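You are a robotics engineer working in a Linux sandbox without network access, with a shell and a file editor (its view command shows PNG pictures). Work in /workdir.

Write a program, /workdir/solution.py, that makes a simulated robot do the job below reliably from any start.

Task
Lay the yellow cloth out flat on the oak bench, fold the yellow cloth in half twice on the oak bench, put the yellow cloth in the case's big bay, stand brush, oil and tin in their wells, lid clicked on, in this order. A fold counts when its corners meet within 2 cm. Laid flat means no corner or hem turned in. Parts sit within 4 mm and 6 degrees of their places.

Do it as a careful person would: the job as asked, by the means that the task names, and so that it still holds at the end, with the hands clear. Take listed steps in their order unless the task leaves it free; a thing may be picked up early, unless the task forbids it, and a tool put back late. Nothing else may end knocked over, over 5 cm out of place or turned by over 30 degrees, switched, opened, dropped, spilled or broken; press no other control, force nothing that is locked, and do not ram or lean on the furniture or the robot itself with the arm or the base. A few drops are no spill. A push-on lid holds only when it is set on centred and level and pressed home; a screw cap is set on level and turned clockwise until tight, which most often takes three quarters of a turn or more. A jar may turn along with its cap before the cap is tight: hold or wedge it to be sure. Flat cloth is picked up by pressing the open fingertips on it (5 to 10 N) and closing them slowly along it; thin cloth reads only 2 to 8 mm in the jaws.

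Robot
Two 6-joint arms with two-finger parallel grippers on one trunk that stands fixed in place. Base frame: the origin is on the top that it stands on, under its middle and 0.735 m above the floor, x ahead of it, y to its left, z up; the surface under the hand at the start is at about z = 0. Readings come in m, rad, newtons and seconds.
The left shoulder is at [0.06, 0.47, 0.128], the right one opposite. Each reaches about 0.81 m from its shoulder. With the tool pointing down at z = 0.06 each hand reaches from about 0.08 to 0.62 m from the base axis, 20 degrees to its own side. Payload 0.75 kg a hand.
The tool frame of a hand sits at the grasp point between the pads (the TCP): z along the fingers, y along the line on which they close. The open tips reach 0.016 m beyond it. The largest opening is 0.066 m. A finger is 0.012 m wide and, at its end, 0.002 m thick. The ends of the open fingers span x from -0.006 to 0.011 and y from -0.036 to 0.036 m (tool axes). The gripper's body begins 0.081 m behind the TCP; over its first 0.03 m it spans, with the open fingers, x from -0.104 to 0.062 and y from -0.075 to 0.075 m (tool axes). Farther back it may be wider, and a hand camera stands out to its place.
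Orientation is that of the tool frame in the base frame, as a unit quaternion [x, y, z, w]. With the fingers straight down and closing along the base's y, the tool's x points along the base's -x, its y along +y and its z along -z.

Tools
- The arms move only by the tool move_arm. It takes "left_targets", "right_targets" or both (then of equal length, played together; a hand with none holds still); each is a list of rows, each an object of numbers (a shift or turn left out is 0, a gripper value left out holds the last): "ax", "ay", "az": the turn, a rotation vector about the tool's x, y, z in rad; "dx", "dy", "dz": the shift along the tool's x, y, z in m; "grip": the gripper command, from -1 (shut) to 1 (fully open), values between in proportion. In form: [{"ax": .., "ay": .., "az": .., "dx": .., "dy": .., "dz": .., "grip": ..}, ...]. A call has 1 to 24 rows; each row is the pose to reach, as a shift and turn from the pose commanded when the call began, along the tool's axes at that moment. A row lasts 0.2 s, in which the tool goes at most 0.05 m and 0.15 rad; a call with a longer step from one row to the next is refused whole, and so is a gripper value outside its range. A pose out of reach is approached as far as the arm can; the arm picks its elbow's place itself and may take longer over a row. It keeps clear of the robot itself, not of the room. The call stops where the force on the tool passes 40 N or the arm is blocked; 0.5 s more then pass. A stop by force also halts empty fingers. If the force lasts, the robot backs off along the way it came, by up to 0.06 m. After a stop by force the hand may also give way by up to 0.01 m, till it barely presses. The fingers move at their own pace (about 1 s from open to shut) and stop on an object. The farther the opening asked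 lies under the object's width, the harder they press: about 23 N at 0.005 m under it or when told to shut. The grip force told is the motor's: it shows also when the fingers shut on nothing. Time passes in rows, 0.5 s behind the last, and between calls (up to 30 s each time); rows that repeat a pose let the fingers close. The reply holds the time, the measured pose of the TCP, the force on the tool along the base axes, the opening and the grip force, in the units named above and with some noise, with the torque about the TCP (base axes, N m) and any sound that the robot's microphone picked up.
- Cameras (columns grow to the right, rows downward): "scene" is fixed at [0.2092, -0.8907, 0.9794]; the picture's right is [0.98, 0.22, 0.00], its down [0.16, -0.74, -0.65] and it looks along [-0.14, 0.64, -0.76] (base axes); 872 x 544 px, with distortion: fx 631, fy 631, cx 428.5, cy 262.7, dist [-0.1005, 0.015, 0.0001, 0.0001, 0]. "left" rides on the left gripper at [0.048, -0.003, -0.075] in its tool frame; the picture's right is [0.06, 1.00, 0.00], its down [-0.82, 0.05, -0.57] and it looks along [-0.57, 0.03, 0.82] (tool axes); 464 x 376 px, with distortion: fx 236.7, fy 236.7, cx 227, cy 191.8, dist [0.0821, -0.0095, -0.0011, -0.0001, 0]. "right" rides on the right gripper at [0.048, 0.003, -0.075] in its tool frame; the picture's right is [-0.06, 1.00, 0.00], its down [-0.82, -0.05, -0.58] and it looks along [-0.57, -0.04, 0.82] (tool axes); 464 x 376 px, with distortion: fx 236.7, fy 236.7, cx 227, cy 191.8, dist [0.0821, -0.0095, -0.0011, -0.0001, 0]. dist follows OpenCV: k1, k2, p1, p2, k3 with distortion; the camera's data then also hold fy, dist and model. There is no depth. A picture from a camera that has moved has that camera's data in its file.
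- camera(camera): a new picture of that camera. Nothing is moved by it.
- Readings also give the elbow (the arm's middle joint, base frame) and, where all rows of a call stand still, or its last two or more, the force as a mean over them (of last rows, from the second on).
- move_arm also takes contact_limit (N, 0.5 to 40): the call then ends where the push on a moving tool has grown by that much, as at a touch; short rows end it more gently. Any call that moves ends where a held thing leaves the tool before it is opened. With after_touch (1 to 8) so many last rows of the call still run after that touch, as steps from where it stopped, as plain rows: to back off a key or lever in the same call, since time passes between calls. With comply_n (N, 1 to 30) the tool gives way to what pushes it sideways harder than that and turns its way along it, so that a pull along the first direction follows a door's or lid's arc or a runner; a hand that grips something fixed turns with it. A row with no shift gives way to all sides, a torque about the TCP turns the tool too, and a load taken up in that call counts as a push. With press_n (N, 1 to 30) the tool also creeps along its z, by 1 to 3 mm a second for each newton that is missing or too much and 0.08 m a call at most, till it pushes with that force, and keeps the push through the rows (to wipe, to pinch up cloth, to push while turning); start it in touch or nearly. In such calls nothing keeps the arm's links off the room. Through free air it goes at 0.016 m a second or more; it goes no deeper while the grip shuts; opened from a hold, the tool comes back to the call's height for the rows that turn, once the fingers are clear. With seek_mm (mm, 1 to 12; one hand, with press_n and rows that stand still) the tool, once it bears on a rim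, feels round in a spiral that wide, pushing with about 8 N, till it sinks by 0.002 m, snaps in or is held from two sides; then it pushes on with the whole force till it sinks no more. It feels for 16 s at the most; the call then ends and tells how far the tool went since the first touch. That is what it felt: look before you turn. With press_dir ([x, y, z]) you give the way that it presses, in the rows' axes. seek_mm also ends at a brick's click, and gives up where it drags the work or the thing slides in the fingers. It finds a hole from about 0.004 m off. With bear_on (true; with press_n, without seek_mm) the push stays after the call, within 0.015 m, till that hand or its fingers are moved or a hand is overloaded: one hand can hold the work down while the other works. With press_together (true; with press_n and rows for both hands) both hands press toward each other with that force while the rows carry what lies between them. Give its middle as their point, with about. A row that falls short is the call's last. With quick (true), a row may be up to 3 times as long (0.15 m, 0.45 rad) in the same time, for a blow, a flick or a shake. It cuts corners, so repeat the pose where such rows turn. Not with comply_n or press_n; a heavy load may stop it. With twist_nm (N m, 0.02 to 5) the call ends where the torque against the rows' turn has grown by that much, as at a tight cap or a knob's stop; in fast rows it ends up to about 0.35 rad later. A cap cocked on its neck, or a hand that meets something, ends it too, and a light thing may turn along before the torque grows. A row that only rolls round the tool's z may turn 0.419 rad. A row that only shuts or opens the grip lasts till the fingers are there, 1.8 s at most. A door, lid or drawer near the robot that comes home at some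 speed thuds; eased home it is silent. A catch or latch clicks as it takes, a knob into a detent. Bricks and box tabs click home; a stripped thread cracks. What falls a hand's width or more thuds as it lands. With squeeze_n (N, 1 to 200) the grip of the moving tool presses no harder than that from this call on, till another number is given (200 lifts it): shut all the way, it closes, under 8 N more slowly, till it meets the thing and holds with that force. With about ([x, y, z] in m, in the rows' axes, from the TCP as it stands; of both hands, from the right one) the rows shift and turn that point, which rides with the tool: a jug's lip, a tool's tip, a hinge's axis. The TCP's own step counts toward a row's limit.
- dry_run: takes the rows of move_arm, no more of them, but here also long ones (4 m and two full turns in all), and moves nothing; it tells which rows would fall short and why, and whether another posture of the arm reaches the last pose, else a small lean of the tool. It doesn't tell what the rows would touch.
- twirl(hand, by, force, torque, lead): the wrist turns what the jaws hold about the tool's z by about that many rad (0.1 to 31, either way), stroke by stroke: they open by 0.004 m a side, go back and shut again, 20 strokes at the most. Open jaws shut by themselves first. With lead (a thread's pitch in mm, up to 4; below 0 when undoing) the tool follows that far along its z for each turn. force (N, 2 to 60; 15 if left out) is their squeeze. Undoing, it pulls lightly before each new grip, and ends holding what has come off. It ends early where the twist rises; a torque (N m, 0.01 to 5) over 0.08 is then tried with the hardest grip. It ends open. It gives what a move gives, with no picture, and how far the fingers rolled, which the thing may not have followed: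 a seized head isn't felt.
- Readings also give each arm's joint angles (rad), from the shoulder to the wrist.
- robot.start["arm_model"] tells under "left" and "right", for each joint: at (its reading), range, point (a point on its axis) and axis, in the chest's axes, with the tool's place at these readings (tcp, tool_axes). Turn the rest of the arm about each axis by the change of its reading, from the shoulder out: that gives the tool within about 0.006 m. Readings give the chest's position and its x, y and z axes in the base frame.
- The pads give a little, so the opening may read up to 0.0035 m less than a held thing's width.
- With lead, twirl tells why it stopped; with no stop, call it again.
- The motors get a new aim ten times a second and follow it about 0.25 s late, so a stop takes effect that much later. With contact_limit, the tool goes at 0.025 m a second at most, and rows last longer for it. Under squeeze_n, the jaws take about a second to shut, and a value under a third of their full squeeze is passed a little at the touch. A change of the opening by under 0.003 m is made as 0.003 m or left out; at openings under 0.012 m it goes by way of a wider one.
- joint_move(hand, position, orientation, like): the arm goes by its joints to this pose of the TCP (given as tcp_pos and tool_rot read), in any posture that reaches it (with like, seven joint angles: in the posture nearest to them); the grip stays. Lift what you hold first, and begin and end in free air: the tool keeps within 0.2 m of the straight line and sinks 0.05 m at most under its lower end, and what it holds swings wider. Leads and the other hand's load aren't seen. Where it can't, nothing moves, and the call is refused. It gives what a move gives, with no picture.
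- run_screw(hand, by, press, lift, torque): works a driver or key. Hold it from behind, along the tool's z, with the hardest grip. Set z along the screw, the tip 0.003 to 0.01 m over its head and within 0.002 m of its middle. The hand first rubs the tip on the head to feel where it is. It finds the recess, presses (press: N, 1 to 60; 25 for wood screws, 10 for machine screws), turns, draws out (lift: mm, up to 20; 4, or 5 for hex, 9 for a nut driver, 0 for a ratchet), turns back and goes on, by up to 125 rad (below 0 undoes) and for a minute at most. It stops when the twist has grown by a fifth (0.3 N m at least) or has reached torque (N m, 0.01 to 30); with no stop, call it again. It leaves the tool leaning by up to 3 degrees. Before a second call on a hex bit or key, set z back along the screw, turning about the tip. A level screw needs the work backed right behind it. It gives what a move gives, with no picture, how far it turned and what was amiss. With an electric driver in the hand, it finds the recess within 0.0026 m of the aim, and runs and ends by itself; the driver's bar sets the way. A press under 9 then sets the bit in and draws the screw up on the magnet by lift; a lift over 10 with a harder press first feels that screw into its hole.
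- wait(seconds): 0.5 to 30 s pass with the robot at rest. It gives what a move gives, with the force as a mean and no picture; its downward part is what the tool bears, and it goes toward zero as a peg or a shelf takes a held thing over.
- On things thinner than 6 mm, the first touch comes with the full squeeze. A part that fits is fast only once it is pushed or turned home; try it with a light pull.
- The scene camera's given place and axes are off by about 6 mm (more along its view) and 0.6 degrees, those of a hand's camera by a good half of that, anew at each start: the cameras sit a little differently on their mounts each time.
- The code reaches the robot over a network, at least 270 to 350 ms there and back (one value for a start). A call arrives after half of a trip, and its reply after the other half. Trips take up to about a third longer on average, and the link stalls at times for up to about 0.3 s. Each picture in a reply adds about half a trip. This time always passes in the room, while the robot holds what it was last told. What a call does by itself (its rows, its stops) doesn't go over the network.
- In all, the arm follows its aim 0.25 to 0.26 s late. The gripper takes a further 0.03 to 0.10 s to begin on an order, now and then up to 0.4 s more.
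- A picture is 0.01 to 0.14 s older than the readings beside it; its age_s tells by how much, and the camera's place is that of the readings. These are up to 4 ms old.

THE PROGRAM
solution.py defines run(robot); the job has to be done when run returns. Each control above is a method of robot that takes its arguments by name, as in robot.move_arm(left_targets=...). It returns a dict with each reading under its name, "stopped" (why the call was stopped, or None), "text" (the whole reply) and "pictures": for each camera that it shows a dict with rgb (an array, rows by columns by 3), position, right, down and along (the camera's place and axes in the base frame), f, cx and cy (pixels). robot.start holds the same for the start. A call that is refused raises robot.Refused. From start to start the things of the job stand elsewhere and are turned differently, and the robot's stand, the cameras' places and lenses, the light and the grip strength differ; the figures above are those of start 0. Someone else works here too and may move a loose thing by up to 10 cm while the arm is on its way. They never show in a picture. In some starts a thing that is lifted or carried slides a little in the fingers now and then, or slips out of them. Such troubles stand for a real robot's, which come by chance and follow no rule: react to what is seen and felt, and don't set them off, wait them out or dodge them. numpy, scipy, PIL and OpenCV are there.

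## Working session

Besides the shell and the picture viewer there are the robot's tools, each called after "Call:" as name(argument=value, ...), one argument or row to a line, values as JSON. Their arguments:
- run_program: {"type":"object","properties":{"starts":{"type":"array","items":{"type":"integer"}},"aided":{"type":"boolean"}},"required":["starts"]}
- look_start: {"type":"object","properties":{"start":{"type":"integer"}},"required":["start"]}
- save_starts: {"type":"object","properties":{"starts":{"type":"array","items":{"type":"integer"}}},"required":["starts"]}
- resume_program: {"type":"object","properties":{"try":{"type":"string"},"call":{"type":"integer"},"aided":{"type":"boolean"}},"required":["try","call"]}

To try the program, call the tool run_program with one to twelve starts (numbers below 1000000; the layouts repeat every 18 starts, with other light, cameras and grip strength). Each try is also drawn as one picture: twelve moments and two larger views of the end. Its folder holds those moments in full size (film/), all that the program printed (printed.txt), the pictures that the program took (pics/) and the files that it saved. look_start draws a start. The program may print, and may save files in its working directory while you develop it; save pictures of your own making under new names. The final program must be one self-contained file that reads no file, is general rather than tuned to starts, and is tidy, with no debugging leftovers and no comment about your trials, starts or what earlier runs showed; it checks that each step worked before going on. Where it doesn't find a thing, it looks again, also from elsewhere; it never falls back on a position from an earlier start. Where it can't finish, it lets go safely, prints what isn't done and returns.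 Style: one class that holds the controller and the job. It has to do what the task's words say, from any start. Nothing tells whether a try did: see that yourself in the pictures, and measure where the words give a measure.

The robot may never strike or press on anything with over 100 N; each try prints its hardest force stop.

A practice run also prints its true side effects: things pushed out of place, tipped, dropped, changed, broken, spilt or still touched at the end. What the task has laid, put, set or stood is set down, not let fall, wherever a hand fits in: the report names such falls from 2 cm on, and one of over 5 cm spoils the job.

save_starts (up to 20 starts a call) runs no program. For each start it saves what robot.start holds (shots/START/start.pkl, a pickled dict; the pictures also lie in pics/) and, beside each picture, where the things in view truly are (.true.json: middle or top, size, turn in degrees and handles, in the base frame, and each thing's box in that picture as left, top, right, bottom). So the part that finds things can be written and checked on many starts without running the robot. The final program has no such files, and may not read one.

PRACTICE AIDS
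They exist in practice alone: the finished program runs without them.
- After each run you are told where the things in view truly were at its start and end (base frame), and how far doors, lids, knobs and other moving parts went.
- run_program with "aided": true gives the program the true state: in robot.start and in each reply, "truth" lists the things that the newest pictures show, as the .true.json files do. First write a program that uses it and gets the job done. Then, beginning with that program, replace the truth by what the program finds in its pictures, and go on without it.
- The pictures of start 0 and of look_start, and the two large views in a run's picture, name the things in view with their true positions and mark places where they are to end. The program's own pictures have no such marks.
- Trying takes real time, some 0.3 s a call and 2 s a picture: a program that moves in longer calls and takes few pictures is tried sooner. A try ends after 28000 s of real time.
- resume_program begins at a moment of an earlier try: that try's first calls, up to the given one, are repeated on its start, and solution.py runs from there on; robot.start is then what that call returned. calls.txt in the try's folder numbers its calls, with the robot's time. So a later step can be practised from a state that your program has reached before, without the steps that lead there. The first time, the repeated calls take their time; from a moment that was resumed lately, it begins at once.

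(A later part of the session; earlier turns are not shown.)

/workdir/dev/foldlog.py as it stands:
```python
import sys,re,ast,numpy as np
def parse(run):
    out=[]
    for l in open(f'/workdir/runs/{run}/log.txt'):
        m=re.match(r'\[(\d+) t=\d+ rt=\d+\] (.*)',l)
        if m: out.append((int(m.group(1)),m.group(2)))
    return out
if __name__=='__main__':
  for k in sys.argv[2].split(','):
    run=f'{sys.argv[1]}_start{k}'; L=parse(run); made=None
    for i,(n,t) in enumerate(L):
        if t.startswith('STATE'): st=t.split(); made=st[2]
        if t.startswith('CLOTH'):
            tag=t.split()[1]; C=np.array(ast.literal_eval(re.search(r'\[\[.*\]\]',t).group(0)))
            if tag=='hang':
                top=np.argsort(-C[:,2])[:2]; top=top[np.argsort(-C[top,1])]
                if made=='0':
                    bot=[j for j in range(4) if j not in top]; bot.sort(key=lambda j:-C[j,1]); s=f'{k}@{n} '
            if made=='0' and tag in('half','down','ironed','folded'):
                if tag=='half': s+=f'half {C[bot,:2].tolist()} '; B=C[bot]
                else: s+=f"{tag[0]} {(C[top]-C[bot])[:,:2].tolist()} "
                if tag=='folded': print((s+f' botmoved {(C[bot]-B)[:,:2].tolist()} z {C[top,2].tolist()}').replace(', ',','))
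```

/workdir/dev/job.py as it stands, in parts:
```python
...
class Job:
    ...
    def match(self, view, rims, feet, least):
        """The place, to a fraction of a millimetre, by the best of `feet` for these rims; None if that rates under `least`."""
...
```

Call:
run_program(
  starts=[0,2,3,4,7,10,13,14,15,20,21,22],
  aided=true,
)

```text
start 0: the program ran to its end; ended at 487 s after 230 calls; force stops 0; side effects: none; picture: runs/074_start0/film.png
truly, at the start (base frame, m): yellow cloth middle [0.263, 0.084, 0.017], its own corners [[0.242, 0.12, 0.005], [0.179, 0.042, 0.001], [0.315, 0.001, 0.001], [0.354, 0.211, 0.001]], 30% lying open; oak bench top [0.225, 0.035, 0.0], turned -90.0 degrees; case's big bay top [0.287, -0.29, 0.005], turned -90.0 degrees; small wax tin middle [0.319, 0.235, 0.013], turned 169.0 degrees; small oil bottle middle [0.348, 0.383, 0.04], turned 137.0 degrees; round polish brush middle [0.129, 0.34, 0.032], turned -48.0 degrees; small wax tin lid middle [0.096, 0.184, 0.006], turned 71.0 degrees; small carton of corners middle [0.59, -0.481, 0.025], turned -86.0 degrees; small carton of zip pulls middle [0.59, -0.403, 0.029], turned -90.0 degrees; small carton of sliders middle [0.59, -0.325, 0.033], turned -93.0 degrees; care case middle [0.24, -0.29, 0.016], turned -90.0 degrees; small carton of toggles middle [0.59, 0.331, 0.025], turned -85.0 degrees; small carton of clasps middle [0.59, 0.409, 0.029], turned -93.0 degrees; small carton of strap ends middle [0.59, 0.487, 0.033], turned -91.0 degrees
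truly, at the end (base frame, m): yellow cloth middle [0.291, -0.254, 0.018], its own corners [[0.359, -0.162, 0.038], [0.356, -0.328, 0.009], [0.358, -0.356, 0.006], [0.286, -0.246, 0.023]], 29% lying open; oak bench top [0.225, 0.035, 0.0], turned -90.0 degrees; case's big bay top [0.287, -0.29, 0.005], turned -90.0 degrees; small wax tin middle [0.318, 0.235, 0.013], turned 169.0 degrees; small oil bottle middle [0.348, 0.383, 0.04], turned 137.0 degrees; round polish brush middle [0.129, 0.34, 0.032], turned -48.0 degrees; small wax tin lid middle [0.096, 0.184, 0.006], turned 71.0 degrees; care case middle [0.24, -0.29, 0.016], turned -90.0 degrees; small carton of strap ends middle [0.59, 0.487, 0.033], turned -91.0 degrees; small carton of clasps middle [0.59, 0.409, 0.029], turned -93.0 degrees; small carton of key rings middle [0.59, 0.565, 0.025], turned -86.0 degrees; small carton of toggles middle [0.59, 0.331, 0.025], turned -85.0 degrees; small carton of sliders middle [0.59, -0.325, 0.033], turned -93.0 degrees; small carton of zip pulls middle [0.59, -0.403, 0.029], turned -90.0 degrees; small carton of corners middle [0.59, -0.481, 0.025], turned -86.0 degrees

start 2: the program ran to its end; ended at 491 s after 227 calls; force stops 0; side effects: none; picture: runs/074_start2/film.png
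truly, at the start (base frame, m): yellow cloth middle [0.191, 0.071, 0.016], its own corners [[0.175, 0.096, 0.001], [0.123, 0.018, 0.001], [0.254, -0.007, 0.001], [0.268, 0.199, 0.002]], 30% lying open; case's big bay top [0.287, -0.29, 0.005], turned -90.0 degrees; small wax tin middle [0.169, 0.306, 0.013], turned -39.0 degrees; small oil bottle middle [0.013, 0.286, 0.04], turned 151.0 degrees; round polish brush middle [0.383, 0.238, 0.032], turned 80.0 degrees; small wax tin lid middle [0.306, 0.433, 0.006], turned -13.0 degrees; small carton of corners middle [0.59, -0.481, 0.025], turned -86.0 degrees; small carton of zip pulls middle [0.59, -0.403, 0.029], turned -90.0 degrees; small carton of sliders middle [0.59, -0.325, 0.033], turned -93.0 degrees; small carton of clasps middle [0.59, 0.409, 0.029], turned -93.0 degrees; small carton of toggles middle [0.59, 0.331, 0.025], turned -85.0 degrees; small carton of strap ends middle [0.59, 0.487, 0.033], turned -91.0 degrees; care case middle [0.24, -0.29, 0.016], turned -90.0 degrees; small carton of key rings middle [0.59, 0.565, 0.025], turned -86.0 degrees
truly, at the end (base frame, m): yellow cloth middle [0.28, -0.206, 0.011], its own corners [[0.344, -0.085, 0.001], [0.328, -0.116, 0.004], [0.36, -0.349, 0.006], [0.338, -0.338, 0.015]], 45% lying open; oak bench top [0.225, 0.035, 0.0], turned -90.0 degrees; case's big bay top [0.287, -0.29, 0.005], turned -90.0 degrees; small wax tin middle [0.169, 0.306, 0.013], turned -39.0 degrees; small oil bottle middle [0.013, 0.286, 0.04], turned 151.0 degrees; round polish brush middle [0.383, 0.238, 0.032], turned 80.0 degrees; small wax tin lid middle [0.306, 0.433, 0.006], turned -13.0 degrees; care case middle [0.24, -0.29, 0.016], turned -90.0 degrees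; small carton of strap ends middle [0.59, 0.487, 0.033], turned -91.0 degrees; small carton of clasps middle [0.59, 0.409, 0.029], turned -93.0 degrees; small carton of key rings middle [0.59, 0.565, 0.025], turned -86.0 degrees; small carton of toggles middle [0.59, 0.331, 0.025], turned -85.0 degrees; small carton of sliders middle [0.59, -0.325, 0.033], turned -93.0 degrees; small carton of zip pulls middle [0.59, -0.403, 0.029], turned -90.0 degrees; small carton of corners middle [0.59, -0.481, 0.025], turned -86.0 degrees

start 3: the program ran to its end; ended at 531 s after 248 calls; force stops 0; side effects: none; picture: runs/074_start3/film.png
truly, at the start (base frame, m): yellow cloth middle [0.19, 0.047, 0.019], its own corners [[0.139, 0.078, 0.001], [0.138, -0.014, 0.001], [0.257, 0.028, 0.001], [0.238, 0.2, 0.001]], 28% lying open; oak bench top [0.225, 0.035, 0.0], turned -90.0 degrees; case's big bay top [0.287, -0.29, 0.005], turned -90.0 degrees; small wax tin middle [0.013, 0.24, 0.013], turned -141.0 degrees; small oil bottle middle [0.24, 0.362, 0.04], turned -108.0 degrees; round polish brush middle [0.26, 0.246, 0.032], turned 51.0 degrees; small wax tin lid middle [0.233, 0.436, 0.006], turned -157.0 degrees; small carton of corners middle [0.59, -0.481, 0.025], turned -86.0 degrees; small carton of zip pulls middle [0.59, -0.403, 0.029], turned -90.0 degrees; small carton of sliders middle [0.59, -0.325, 0.033], turned -93.0 degrees; care case middle [0.24, -0.29, 0.016], turned -90.0 degrees; small carton of toggles middle [0.59, 0.331, 0.025], turned -85.0 degrees; small carton of clasps middle [0.59, 0.409, 0.029], turned -93.0 degrees; small carton of strap ends middle [0.59, 0.487, 0.033], turned -91.0 degrees; small carton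 of key rings middle [0.59, 0.565, 0.025], turned -86.0 degrees
truly, at the end (base frame, m): yellow cloth middle [0.29, -0.18, 0.016], its own corners [[0.349, -0.102, 0.001], [0.343, -0.107, 0.002], [0.409, -0.205, 0.043], [0.359, -0.34, 0.006]], 40% lying open; case's big bay top [0.288, -0.292, 0.005], turned -90.0 degrees; small wax tin middle [0.013, 0.24, 0.013], turned -141.0 degrees; small oil bottle middle [0.24, 0.362, 0.04], turned -108.0 degrees; round polish brush middle [0.26, 0.246, 0.032], turned 51.0 degrees; small wax tin lid middle [0.233, 0.436, 0.006], turned -157.0 degrees; care case middle [0.241, -0.291, 0.016], turned -90.0 degrees; small carton of strap ends middle [0.59, 0.487, 0.033], turned -91.0 degrees; small carton of clasps middle [0.59, 0.409, 0.029], turned -93.0 degrees; small carton of key rings middle [0.59, 0.565, 0.025], turned -86.0 degrees; small carton of toggles middle [0.59, 0.331, 0.025], turned -85.0 degrees; small carton of sliders middle [0.59, -0.325, 0.033], turned -93.0 degrees; small carton of zip pulls middle [0.59, -0.403, 0.029], turned -90.0 degrees; small carton of corners middle [0.59, -0.481, 0.025], turned -86.0 degrees

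start 4: the program ran to its end; ended at 560 s after 261 calls; force stops 0; side effects: none; picture: runs/074_start4/film.png
truly, at the start (base frame, m): yellow cloth middle [0.21, 0.066, 0.022], its own corners [[0.178, 0.1, 0.001], [0.143, -0.011, 0.001], [0.245, 0.009, 0.001], [0.289, 0.169, 0.001]], 26% lying open; oak bench top [0.225, 0.035, 0.0], turned -90.0 degrees; case's big bay top [0.287, -0.29, 0.005], turned -90.0 degrees; small wax tin middle [0.179, 0.327, 0.013], turned 1.0 degrees; small oil bottle middle [0.396, 0.329, 0.04], turned -97.0 degrees; round polish brush middle [0.12, 0.235, 0.032], turned 133.0 degrees; small wax tin lid middle [0.021, 0.256, 0.006], turned -70.0 degrees; small carton of corners middle [0.59, -0.481, 0.025], turned -86.0 degrees; small carton of zip pulls middle [0.59, -0.403, 0.029], turned -90.0 degrees; small carton of sliders middle [0.59, -0.325, 0.033], turned -93.0 degrees; care case middle [0.24, -0.29, 0.016], turned -90.0 degrees; small carton of toggles middle [0.59, 0.331, 0.025], turned -85.0 degrees
truly, at the end (base frame, m): yellow cloth middle [0.278, -0.205, 0.011], its own corners [[0.357, -0.337, 0.007], [0.361, -0.334, 0.017], [0.327, -0.087, 0.001], [0.315, -0.067, 0.001]], 45% lying open; oak bench top [0.225, 0.035, 0.0], turned -90.0 degrees; case's big bay top [0.287, -0.29, 0.005], turned -90.0 degrees; small wax tin middle [0.179, 0.327, 0.013], turned 1.0 degrees; small oil bottle middle [0.396, 0.329, 0.04], turned -97.0 degrees; round polish brush middle [0.12, 0.235, 0.032], turned 133.0 degrees; small wax tin lid middle [0.021, 0.256, 0.006], turned -70.0 degrees; care case middle [0.24, -0.29, 0.016], turned -90.0 degrees; small carton of clasps middle [0.59, 0.409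, 0.029], turned -93.0 degrees; small carton of key rings middle [0.59, 0.565, 0.025], turned -86.0 degrees; small carton of toggles middle [0.59, 0.331, 0.025], turned -85.0 degrees; small carton of sliders middle [0.59, -0.325, 0.033], turned -93.0 degrees; small carton of zip pulls middle [0.59, -0.403, 0.029], turned -90.0 degrees; small carton of corners middle [0.59, -0.481, 0.025], turned -86.0 degrees

start 7: the program ran to its end; ended at 492 s after 230 calls; force stops 0; side effects: none; picture: runs/074_start7/film.png
truly, at the start (base frame, m): yellow cloth middle [0.212, 0.015, 0.014], its own corners [[0.174, 0.025, 0.001], [0.156, -0.068, 0.001], [0.34, -0.016, 0.001], [0.203, 0.177, 0.001]], 37% lying open; oak bench top [0.225, 0.035, 0.0], turned -90.0 degrees; case's big bay top [0.287, -0.29, 0.005], turned -90.0 degrees; small wax tin middle [0.245, 0.31, 0.013], turned -106.0 degrees; small oil bottle middle [0.242, 0.413, 0.04], turned 41.0 degrees; round polish brush middle [0.06, 0.328, 0.032], turned -37.0 degrees; small wax tin lid middle [0.359, 0.243, 0.006], turned 74.0 degrees; small carton of corners middle [0.59, -0.481, 0.025], turned -86.0 degrees; small carton of zip pulls middle [0.59, -0.403, 0.029], turned -90.0 degrees; small carton of sliders middle [0.59, -0.325, 0.033], turned -93.0 degrees; care case middle [0.24, -0.29, 0.016], turned -90.0 degrees; small carton of toggles middle [0.59, 0.331, 0.025], turned -85.0 degrees
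truly, at the end (base frame, m): yellow cloth middle [0.291, -0.261, 0.018], its own corners [[0.343, -0.338, 0.02], [0.34, -0.196, 0.017], [0.349, -0.355, 0.006], [0.345, -0.334, 0.016]], 25% lying open; oak bench top [0.225, 0.035, 0.0], turned -90.0 degrees; case's big bay top [0.287, -0.29, 0.005], turned -90.0 degrees; small wax tin middle [0.245, 0.31, 0.013], turned -106.0 degrees; small oil bottle middle [0.242, 0.413, 0.04], turned 41.0 degrees; round polish brush middle [0.06, 0.328, 0.032], turned -37.0 degrees; small wax tin lid middle [0.358, 0.236, 0.006], turned 78.0 degrees; care case middle [0.24, -0.29, 0.016], turned -90.0 degrees; small carton of clasps middle [0.59, 0.409, 0.029], turned -93.0 degrees; small carton of key rings middle [0.59, 0.565, 0.025], turned -86.0 degrees; small carton of toggles middle [0.59, 0.331, 0.025], turned -85.0 degrees; small carton of sliders middle [0.59, -0.325, 0.033], turned -93.0 degrees; small carton of zip pulls middle [0.59, -0.403, 0.029], turned -90.0 degrees; small carton of corners middle [0.59, -0.481, 0.025], turned -86.0 degrees

start 10: the program ran to its end; ended at 549 s after 241 calls; force stops 0; side effects: none; picture: runs/074_start10/film.png
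truly, at the start (base frame, m): yellow cloth middle [0.237, 0.038, 0.014], its own corners [[0.213, 0.06, 0.001], [0.175, -0.023, 0.001], [0.283, -0.038, 0.004], [0.299, 0.182, 0.001]], 31% lying open; oak bench top [0.225, 0.035, 0.0], turned -90.0 degrees; case's big bay top [0.287, -0.29, 0.005], turned -90.0 degrees; small wax tin middle [0.194, 0.485, 0.013], turned 169.0 degrees; small oil bottle middle [0.456, 0.225, 0.04], turned -51.0 degrees; round polish brush middle [0.377, 0.348, 0.032], turned -132.0 degrees; small wax tin lid middle [0.128, 0.203, 0.006], turned -17.0 degrees; small carton of corners middle [0.59, -0.481, 0.025], turned -86.0 degrees; small carton of zip pulls middle [0.59, -0.403, 0.029], turned -90.0 degrees; small carton of sliders middle [0.59, -0.325, 0.033], turned -93.0 degrees; small carton of clasps middle [0.59, 0.409, 0.029], turned -93.0 degrees; small carton of toggles middle [0.59, 0.331, 0.025], turned -85.0 degrees; small carton of strap ends middle [0.59, 0.487, 0.033], turned -91.0 degrees; care case middle [0.24, -0.29, 0.016], turned -90.0 degrees; small carton of key rings middle [0.59, 0.565, 0.025], turned -86.0 degrees
truly, at the end (base frame, m): yellow cloth middle [0.275, -0.197, 0.012], its own corners [[0.334, -0.094, 0.001], [0.332, -0.106, 0.003], [0.351, -0.334, 0.006], [0.34, -0.339, 0.018]], 43% lying open; case's big bay top [0.287, -0.29, 0.005], turned -90.0 degrees; small wax tin middle [0.194, 0.485, 0.013], turned 169.0 degrees; small oil bottle middle [0.456, 0.225, 0.04], turned -51.0 degrees; round polish brush middle [0.377, 0.348, 0.032], turned -132.0 degrees; small wax tin lid middle [0.112, 0.206, 0.006], turned -14.0 degrees; care case middle [0.24, -0.29, 0.016], turned -90.0 degrees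; small carton of strap ends middle [0.59, 0.487, 0.033], turned -91.0 degrees; small carton of clasps middle [0.59, 0.409, 0.029], turned -93.0 degrees; small carton of key rings middle [0.59, 0.565, 0.025], turned -86.0 degrees; small carton of toggles middle [0.59, 0.331, 0.025], turned -85.0 degrees; small carton of sliders middle [0.59, -0.325, 0.033], turned -93.0 degrees; small carton of zip pulls middle [0.59, -0.403, 0.029], turned -90.0 degrees; small carton of corners middle [0.59, -0.481, 0.025], turned -86.0 degrees

start 13: the program ran to its end; ended at 520 s after 218 calls; force stops 0; side effects: none; picture: runs/074_start13/film.png
truly, at the start (base frame, m): yellow cloth middle [0.238, 0.033, 0.016], its own corners [[0.206, 0.069, 0.001], [0.161, -0.026, 0.001], [0.299, -0.038, 0.001], [0.265, 0.174, 0.002]], 30% lying open; oak bench top [0.225, 0.035, 0.0], turned -90.0 degrees; small wax tin middle [-0.005, 0.255, 0.013], turned 74.0 degrees; small oil bottle middle [0.24, 0.317, 0.04], turned -78.0 degrees; round polish brush middle [0.412, 0.261, 0.032], turned -137.0 degrees; small wax tin lid middle [0.277, 0.457, 0.006], turned 69.0 degrees; small carton of corners middle [0.59, -0.481, 0.025], turned -86.0 degrees; small carton of zip pulls middle [0.59, -0.403, 0.029], turned -90.0 degrees; small carton of sliders middle [0.59, -0.325, 0.033], turned -93.0 degrees; care case middle [0.24, -0.29, 0.016], turned -90.0 degrees; small carton of toggles middle [0.59, 0.331, 0.025], turned -85.0 degrees; small carton of clasps middle [0.59, 0.409, 0.029], turned -93.0 degrees
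truly, at the end (base frame, m): yellow cloth middle [0.443, 0.031, 0.01], its own corners [[0.436, 0.113, 0.014], [0.475, -0.111, 0.001], [0.494, -0.107, 0.004], [0.5, 0.16, 0.001]], 45% lying open; case's big bay top [0.287, -0.29, 0.005], turned -90.0 degrees; small wax tin middle [-0.005, 0.255, 0.013], turned 74.0 degrees; small oil bottle middle [0.24, 0.317, 0.04], turned -78.0 degrees; round polish brush middle [0.412, 0.261, 0.032], turned -137.0 degrees; small wax tin lid middle [0.277, 0.457, 0.006], turned 69.0 degrees; small carton of strap ends middle [0.59, 0.487, 0.033], turned -91.0 degrees; small carton of clasps middle [0.59, 0.409, 0.029], turned -93.0 degrees; small carton of key rings middle [0.59, 0.565, 0.025], turned -86.0 degrees; small carton of toggles middle [0.59, 0.331, 0.025], turned -85.0 degrees; small carton of sliders middle [0.59, -0.325, 0.033], turned -93.0 degrees; care case middle [0.24, -0.29, 0.016], turned -90.0 degrees; small carton of zip pulls middle [0.59, -0.403, 0.029], turned -90.0 degrees; small carton of corners middle [0.59, -0.481, 0.025], turned -86.0 degrees

start 14: the program ran to its end; ended at 468 s after 216 calls; force stops 0; side effects: none; picture: runs/074_start14/film.png
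truly, at the start (base frame, m): yellow cloth middle [0.25, 0.006, 0.016], its own corners [[0.222, 0.043, 0.001], [0.184, -0.024, 0.001], [0.31, -0.057, 0.001], [0.319, 0.133, 0.002]], 30% lying open; oak bench top [0.225, 0.035, 0.0], turned -90.0 degrees; case's big bay top [0.287, -0.29, 0.005], turned -90.0 degrees; small wax tin middle [0.15, 0.326, 0.013], turned -158.0 degrees; small oil bottle middle [0.229, 0.303, 0.04], turned -89.0 degrees; round polish brush middle [0.45, 0.31, 0.032], turned 25.0 degrees; small wax tin lid middle [0.22, 0.422, 0.006], turned -60.0 degrees; small carton of corners middle [0.59, -0.481, 0.025], turned -86.0 degrees; small carton of zip pulls middle [0.59, -0.403, 0.029], turned -90.0 degrees; small carton of sliders middle [0.59, -0.325, 0.033], turned -93.0 degrees; care case middle [0.24, -0.29, 0.016], turned -90.0 degrees; small carton of toggles middle [0.59, 0.331, 0.025], turned -85.0 degrees; small carton of clasps middle [0.59, 0.409, 0.029], turned -93.0 degrees
truly, at the end (base frame, m): yellow cloth middle [0.288, -0.27, 0.008], its own corners [[0.355, -0.332, 0.006], [0.351, -0.337, 0.01], [0.361, -0.352, 0.006], [0.35, -0.329, 0.021]], 26% lying open; oak bench top [0.225, 0.035, 0.0], turned -90.0 degrees; case's big bay top [0.287, -0.29, 0.005], turned -90.0 degrees; round polish brush middle [0.45, 0.31, 0.032], turned 25.0 degrees; small wax tin lid middle [0.22, 0.422, 0.006], turned -60.0 degrees; care case middle [0.24, -0.29, 0.016], turned -90.0 degrees; small carton of strap ends middle [0.59, 0.487, 0.033], turned -91.0 degrees; small carton of clasps middle [0.59, 0.409, 0.029], turned -93.0 degrees; small carton of key rings middle [0.59, 0.565, 0.025], turned -86.0 degrees; small carton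 of toggles middle [0.59, 0.331, 0.025], turned -85.0 degrees; small carton of sliders middle [0.59, -0.325, 0.033], turned -93.0 degrees; small carton of zip pulls middle [0.59, -0.403, 0.029], turned -90.0 degrees

start 15: the program ran to its end; ended at 581 s after 262 calls; force stops 0; side effects: none; picture: runs/074_start15/film.png
truly, at the start (base frame, m): yellow cloth middle [0.221, 0.058, 0.013], its own corners [[0.186, 0.065, 0.001], [0.171, -0.03, 0.001], [0.294, -0.008, 0.001], [0.244, 0.217, 0.001]], 34% lying open; oak bench top [0.225, 0.035, 0.0], turned -90.0 degrees; case's big bay top [0.287, -0.29, 0.005], turned -90.0 degrees; small wax tin middle [0.024, 0.211, 0.013], turned -126.0 degrees; small oil bottle middle [0.14, 0.307, 0.04], turned 14.0 degrees; round polish brush middle [0.306, 0.376, 0.032], turned -52.0 degrees; small wax tin lid middle [0.407, 0.239, 0.006], turned 48.0 degrees; small carton of corners middle [0.59, -0.481, 0.025], turned -86.0 degrees; small carton of zip pulls middle [0.59, -0.403, 0.029], turned -90.0 degrees; small carton of toggles middle [0.59, 0.331, 0.025], turned -85.0 degrees; small carton of sliders middle [0.59, -0.325, 0.033], turned -93.0 degrees; small carton of clasps middle [0.59, 0.409, 0.029], turned -93.0 degrees; small carton of strap ends middle [0.59, 0.487, 0.033], turned -91.0 degrees; care case middle [0.24, -0.29, 0.016], turned -90.0 degrees; small carton of key rings middle [0.59, 0.565, 0.025], turned -86.0 degrees
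truly, at the end (base frame, m): yellow cloth middle [0.213, 0.04, 0.002], its own corners [[0.178, -0.12, 0.009], [0.171, 0.176, 0.007], [0.344, 0.203, 0.001], [0.353, -0.1, 0.003]], 77% lying open; oak bench top [0.225, 0.035, 0.0], turned -90.0 degrees; case's big bay top [0.287, -0.29, 0.005], turned -90.0 degrees; small wax tin middle [0.024, 0.211, 0.013], turned -126.0 degrees; small oil bottle middle [0.14, 0.307, 0.04], turned 14.0 degrees; round polish brush middle [0.306, 0.376, 0.032], turned -52.0 degrees; small wax tin lid middle [0.407, 0.239, 0.006], turned 48.0 degrees; small carton of strap ends middle [0.59, 0.487, 0.033], turned -91.0 degrees; small carton of clasps middle [0.59, 0.409, 0.029], turned -93.0 degrees; small carton of key rings middle [0.59, 0.565, 0.025], turned -86.0 degrees; small carton of toggles middle [0.59, 0.331, 0.025], turned -85.0 degrees; care case middle [0.24, -0.29, 0.016], turned -90.0 degrees

start 20: the program ran to its end; ended at 524 s after 237 calls; force stops 0; side effects: none; picture: runs/074_start20/film.png
truly, at the start (base frame, m): yellow cloth middle [0.191, 0.071, 0.016], its own corners [[0.175, 0.096, 0.001], [0.123, 0.018, 0.001], [0.254, -0.007, 0.001], [0.268, 0.199, 0.002]], 30% lying open; oak bench top [0.225, 0.035, 0.0], turned -90.0 degrees; case's big bay top [0.287, -0.29, 0.005], turned -90.0 degrees; small wax tin middle [0.169, 0.306, 0.013], turned -39.0 degrees; small oil bottle middle [0.013, 0.286, 0.04], turned 151.0 degrees; round polish brush middle [0.383, 0.238, 0.032], turned 80.0 degrees; small wax tin lid middle [0.306, 0.433, 0.006], turned -13.0 degrees; small carton of corners middle [0.59, -0.481, 0.025], turned -86.0 degrees; small carton of zip pulls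 middle [0.59, -0.403, 0.029], turned -90.0 degrees; small carton of toggles middle [0.59, 0.331, 0.025], turned -85.0 degrees; small carton of clasps middle [0.59, 0.409, 0.029], turned -93.0 degrees; small carton of sliders middle [0.59, -0.325, 0.033], turned -93.0 degrees; small carton of strap ends middle [0.59, 0.487, 0.033], turned -91.0 degrees; care case middle [0.24, -0.29, 0.016], turned -90.0 degrees; small carton of key rings middle [0.59, 0.565, 0.025], turned -86.0 degrees
truly, at the end (base frame, m): yellow cloth middle [0.285, -0.264, 0.019], its own corners [[0.35, -0.35, 0.011], [0.345, -0.346, 0.019], [0.36, -0.339, 0.006], [0.29, -0.155, 0.016]], 28% lying open; oak bench top [0.225, 0.035, 0.0], turned -90.0 degrees; case's big bay top [0.287, -0.29, 0.005], turned -90.0 degrees; small wax tin middle [0.169, 0.306, 0.013], turned -39.0 degrees; small oil bottle middle [0.013, 0.286, 0.04], turned 151.0 degrees; round polish brush middle [0.383, 0.238, 0.032], turned 80.0 degrees; small wax tin lid middle [0.306, 0.433, 0.006], turned -13.0 degrees; small carton of strap ends middle [0.59, 0.487, 0.033], turned -91.0 degrees; care case middle [0.24, -0.29, 0.016], turned -90.0 degrees; small carton of clasps middle [0.59, 0.409, 0.029], turned -93.0 degrees; small carton of key rings middle [0.59, 0.565, 0.025], turned -86.0 degrees; small carton of toggles middle [0.59, 0.331, 0.025], turned -85.0 degrees; small carton of sliders middle [0.59, -0.325, 0.033], turned -93.0 degrees; small carton of zip pulls middle [0.59, -0.403, 0.029], turned -90.0 degrees; small carton of corners middle [0.59, -0.481, 0.025], turned -86.0 degrees

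start 21: the program ran to its end; ended at 527 s after 250 calls; force stops 0; side effects: none; picture: runs/074_start21/film.png
truly, at the start (base frame, m): yellow cloth middle [0.19, 0.047, 0.019], its own corners [[0.139, 0.078, 0.001], [0.138, -0.014, 0.001], [0.257, 0.028, 0.001], [0.238, 0.2, 0.001]], 28% lying open; oak bench top [0.225, 0.035, 0.0], turned -90.0 degrees; case's big bay top [0.287, -0.29, 0.005], turned -90.0 degrees; small wax tin middle [0.013, 0.24, 0.013], turned -141.0 degrees; small oil bottle middle [0.24, 0.362, 0.04], turned -108.0 degrees; round polish brush middle [0.26, 0.246, 0.032], turned 51.0 degrees; small wax tin lid middle [0.233, 0.436, 0.006], turned -157.0 degrees; small carton of corners middle [0.59, -0.481, 0.025], turned -86.0 degrees; small carton of zip pulls middle [0.59, -0.403, 0.029], turned -90.0 degrees; small carton of sliders middle [0.59, -0.325, 0.033], turned -93.0 degrees; care case middle [0.24, -0.29, 0.016], turned -90.0 degrees; small carton of toggles middle [0.59, 0.331, 0.025], turned -85.0 degrees; small carton of clasps middle [0.59, 0.409, 0.029], turned -93.0 degrees; small carton of strap ends middle [0.59, 0.487, 0.033], turned -91.0 degrees
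truly, at the end (base frame, m): yellow cloth middle [0.284, -0.211, 0.014], its own corners [[0.334, -0.357, 0.017], [0.3, -0.162, 0.002], [0.296, -0.16, 0.004], [0.349, -0.331, 0.021]], 42% lying open; oak bench top [0.225, 0.035, 0.0], turned -90.0 degrees; case's big bay top [0.287, -0.29, 0.005], turned -90.0 degrees; small wax tin middle [0.013, 0.24, 0.013], turned -141.0 degrees; small oil bottle middle [0.24, 0.362, 0.04], turned -108.0 degrees; round polish brush middle [0.26, 0.249, 0.032], turned 51.0 degrees; small wax tin lid middle [0.233, 0.436, 0.006], turned -157.0 degrees; care case middle [0.24, -0.29, 0.016], turned -90.0 degrees; small carton of strap ends middle [0.59, 0.487, 0.033], turned -91.0 degrees; small carton of clasps middle [0.59, 0.409, 0.029], turned -93.0 degrees; small carton of key rings middle [0.59, 0.565, 0.025], turned -86.0 degrees; small carton of toggles middle [0.59, 0.331, 0.025], turned -85.0 degrees; small carton of sliders middle [0.59, -0.325, 0.033], turned -93.0 degrees; small carton of zip pulls middle [0.59, -0.403, 0.029], turned -90.0 degrees; small carton of corners middle [0.59, -0.481, 0.025], turned -86.0 degrees

start 22: the program ran to its end; ended at 560 s after 249 calls; force stops 0; side effects: none; picture: runs/074_start22/film.png
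truly, at the start (base frame, m): yellow cloth middle [0.21, 0.066, 0.022], its own corners [[0.178, 0.1, 0.001], [0.143, -0.011, 0.001], [0.245, 0.009, 0.001], [0.289, 0.169, 0.001]], 26% lying open; oak bench top [0.225, 0.035, 0.0], turned -90.0 degrees; case's big bay top [0.287, -0.29, 0.005], turned -90.0 degrees; small wax tin middle [0.179, 0.327, 0.013], turned 1.0 degrees; small oil bottle middle [0.396, 0.329, 0.04], turned -97.0 degrees; round polish brush middle [0.12, 0.235, 0.032], turned 133.0 degrees; small wax tin lid middle [0.021, 0.256, 0.006], turned -70.0 degrees; small carton of corners middle [0.59, -0.481, 0.025], turned -86.0 degrees; small carton of zip pulls middle [0.59, -0.403, 0.029], turned -90.0 degrees; small carton of sliders middle [0.59, -0.325, 0.033], turned -93.0 degrees; care case middle [0.24, -0.29, 0.016], turned -90.0 degrees
truly, at the end (base frame, m): yellow cloth middle [0.433, 0.074, 0.006], its own corners [[0.297, 0.042, 0.002], [0.472, 0.201, 0.001], [0.42, 0.005, 0.008], [0.467, -0.109, 0.008]], 43% lying open; oak bench top [0.225, 0.035, 0.0], turned -90.0 degrees; case's big bay top [0.287, -0.29, 0.005], turned -90.0 degrees; small wax tin middle [0.179, 0.327, 0.013], turned 1.0 degrees; small oil bottle middle [0.396, 0.329, 0.04], turned -97.0 degrees; round polish brush middle [0.12, 0.235, 0.032], turned 133.0 degrees; small wax tin lid middle [0.021, 0.256, 0.006], turned -70.0 degrees; small carton of toggles middle [0.59, 0.331, 0.025], turned -85.0 degrees; small carton of sliders middle [0.59, -0.325, 0.033], turned -93.0 degrees; small carton of clasps middle [0.59, 0.409, 0.029], turned -93.0 degrees; care case middle [0.24, -0.29, 0.016], turned -90.0 degrees; small carton of zip pulls middle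 [0.59, -0.403, 0.029], turned -90.0 degrees; small carton of strap ends middle [0.59, 0.487, 0.033], turned -91.0 degrees
```

```bash
cd /workdir/dev; cat > ev.py <<'E'
import sys,re,ast,glob,numpy as np
from foldlog import parse
from itertools import combinations
P=lambda t:np.array(ast.literal_eval(re.search(r'\[\[.*\]\]',t).group(0)))
f=lambda a:str(np.round(a).astype(int).tolist()).replace(' ','')
n2=lambda v:int(round(np.hypot(*v[:2])))
def gap(T):
    g=[n2(T[i]-T[j]) for i,j in combinations(range(4),2)]; return max(g)
def g1(T):
    a=min(([(0,1),(2,3)],[(0,3),(1,2)]),key=lambda p:sum(n2(T[i]-T[j]) for i,j in p)); a=sorted(a,key=lambda p:-T[p[0],1]); return [n2(T[i]-T[j]) for i,j in a]
if __name__=='__main__':
 for d in sorted(glob.glob(f'/workdir/runs/{sys.argv[1]}_start*'),key=lambda d:int(d.split('start')[1])):
    o=[]
    for n,t in parse(d.split('/')[-1]):
        if t.startswith('STATE'):
            m=re.match(r'STATE seen (\S+) made (\S+) area (\S+) open (\S+) (.*)',t); op=float(m[4]); b=ast.literal_eval(m[5])
            o.append(f'|@{n} {int(op*100)}'+(f' S{m[1]}' if m[1]!='None' else '')+(f' b{f(b[2])}' if op>.9 and b else ''))
        elif t.startswith('STROKES'): o.append('str%d'%t.count("('"))
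        elif t.startswith('CLOTH folded'): T=P(t); o.append('F'+(f(g1(T)) if gap(T)>250 else f'2:{gap(T)}'))
        elif t.startswith('CLOTH bay'): o.append(f'BAY:{gap(P(t))}')
        elif t.startswith('CLOTH slid'): o.append(f'slid:{gap(P(t))}')
        elif t.startswith('pinch') and 'False' in t: o.append('miss')
        elif t.startswith('left behind'): o.append('lb%.2f'%float(t.split()[-1]))
        elif 'NO FOLD' in t or 'Error' in t: o.append(t[:30])
    print(d.split('start')[1],' '.join(o))
E
python3 ev.py 074
```

```text
0 |@7 30 |@40 83 |@75 99 S0 b[3,14,4,15] str1 |@102 97 S0 b[4,14,1,4] F[22,5] |@136 50 S1 lb0.00 F2:137 |@191 26 S2 slid:138 |@200 26 S2 slid:138 |@209 26 S2 lb0.00 BAY:194 |@229 28
2 |@7 30 |@38 75 |@78 97 b[16,2,12,6] str1 |@105 97 S0 b[3,1,13,6] F[13,15] |@139 50 S1 lb0.00 F2:31 |@197 25 S2 slid:32 |@206 26 S2 lb0.00 BAY:264 |@226 45
3 |@9 28 |@38 50 |@74 95 b[13,6,1,2] str0 |@111 98 S0 b[6,6,6,12] F[2,14] |@154 50 S1 lb0.00 F2:27 |@209 27 S2 slid:27 |@218 27 S2 slid:27 |@227 27 S2 lb0.13 BAY:238 |@247 40
4 |@7 26 |@41 50 |@78 87 |@118 98 S0 b[6,3,2,14] str1 |@142 97 S0 b[1,2,2,11] F[23,14] |@176 50 S1 lb0.00 F2:17 |@231 27 S2 slid:17 |@240 27 S2 lb0.00 BAY:273 |@260 45
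7 |@9 37 |@43 48 miss |@82 78 |@121 97 S0 b[8,8,12,0] str0 F[5,5] |@155 50 S1 lb0.00 F2:34 |@209 26 S2 lb0.00 BAY:159 |@229 25
10 |@10 31 |@45 83 |@83 98 S0 b[2,16,7,16] str2 |@120 96 S0 b[2,8,3,5] F[6,11] |@157 49 S1 lb0.00 F2:30 |@211 27 S2 slid:29 |@220 27 S2 lb0.00 BAY:245 |@240 43
13 |@10 30 |@47 89 |@83 98 S0 b[2,6,8,13] str0 F[10,1] |@129 50 S1 NO FOLD PLAN |@157 45 |@190 47 S1 |@218 45
14 |@10 30 |@59 85 |@96 98 S0 b[7,6,6,7] str0 F[2,10] |@133 51 S1 lb0.00 F2:34 |@186 27 S2 slid:35 |@195 27 S2 lb0.00 BAY:25 |@215 26 S2
15 |@7 34 |@42 43 miss miss |@84 35 |@115 48 |@151 89 |@185 89 |@221 97 S0 b[11,3,8,4] str0 |@262 77
20 |@7 30 |@41 47 |@74 92 b[5,2,14,14] |@110 98 S0 b[6,10,3,4] str0 F[15,16] |@147 50 S1 lb0.00 F2:19 |@203 27 S2 slid:20 |@215 27 S2 lb0.00 BAY:204 |@236 28
21 |@7 28 |@39 42 |@75 95 b[6,14,20,1] str2 |@109 95 b[2,14,15,0] str1 |@129 95 S0 b[5,6,15,2] F[14,22] |@166 49 lb0.00 F2:32 |@220 27 S2 slid:31 |@229 27 S2 lb0.00 BAY:201 |@249 42
22 |@10 26 |@49 38 |@87 88 |@122 89 |@156 89 |@190 89 |@219 34 |@249 43
```

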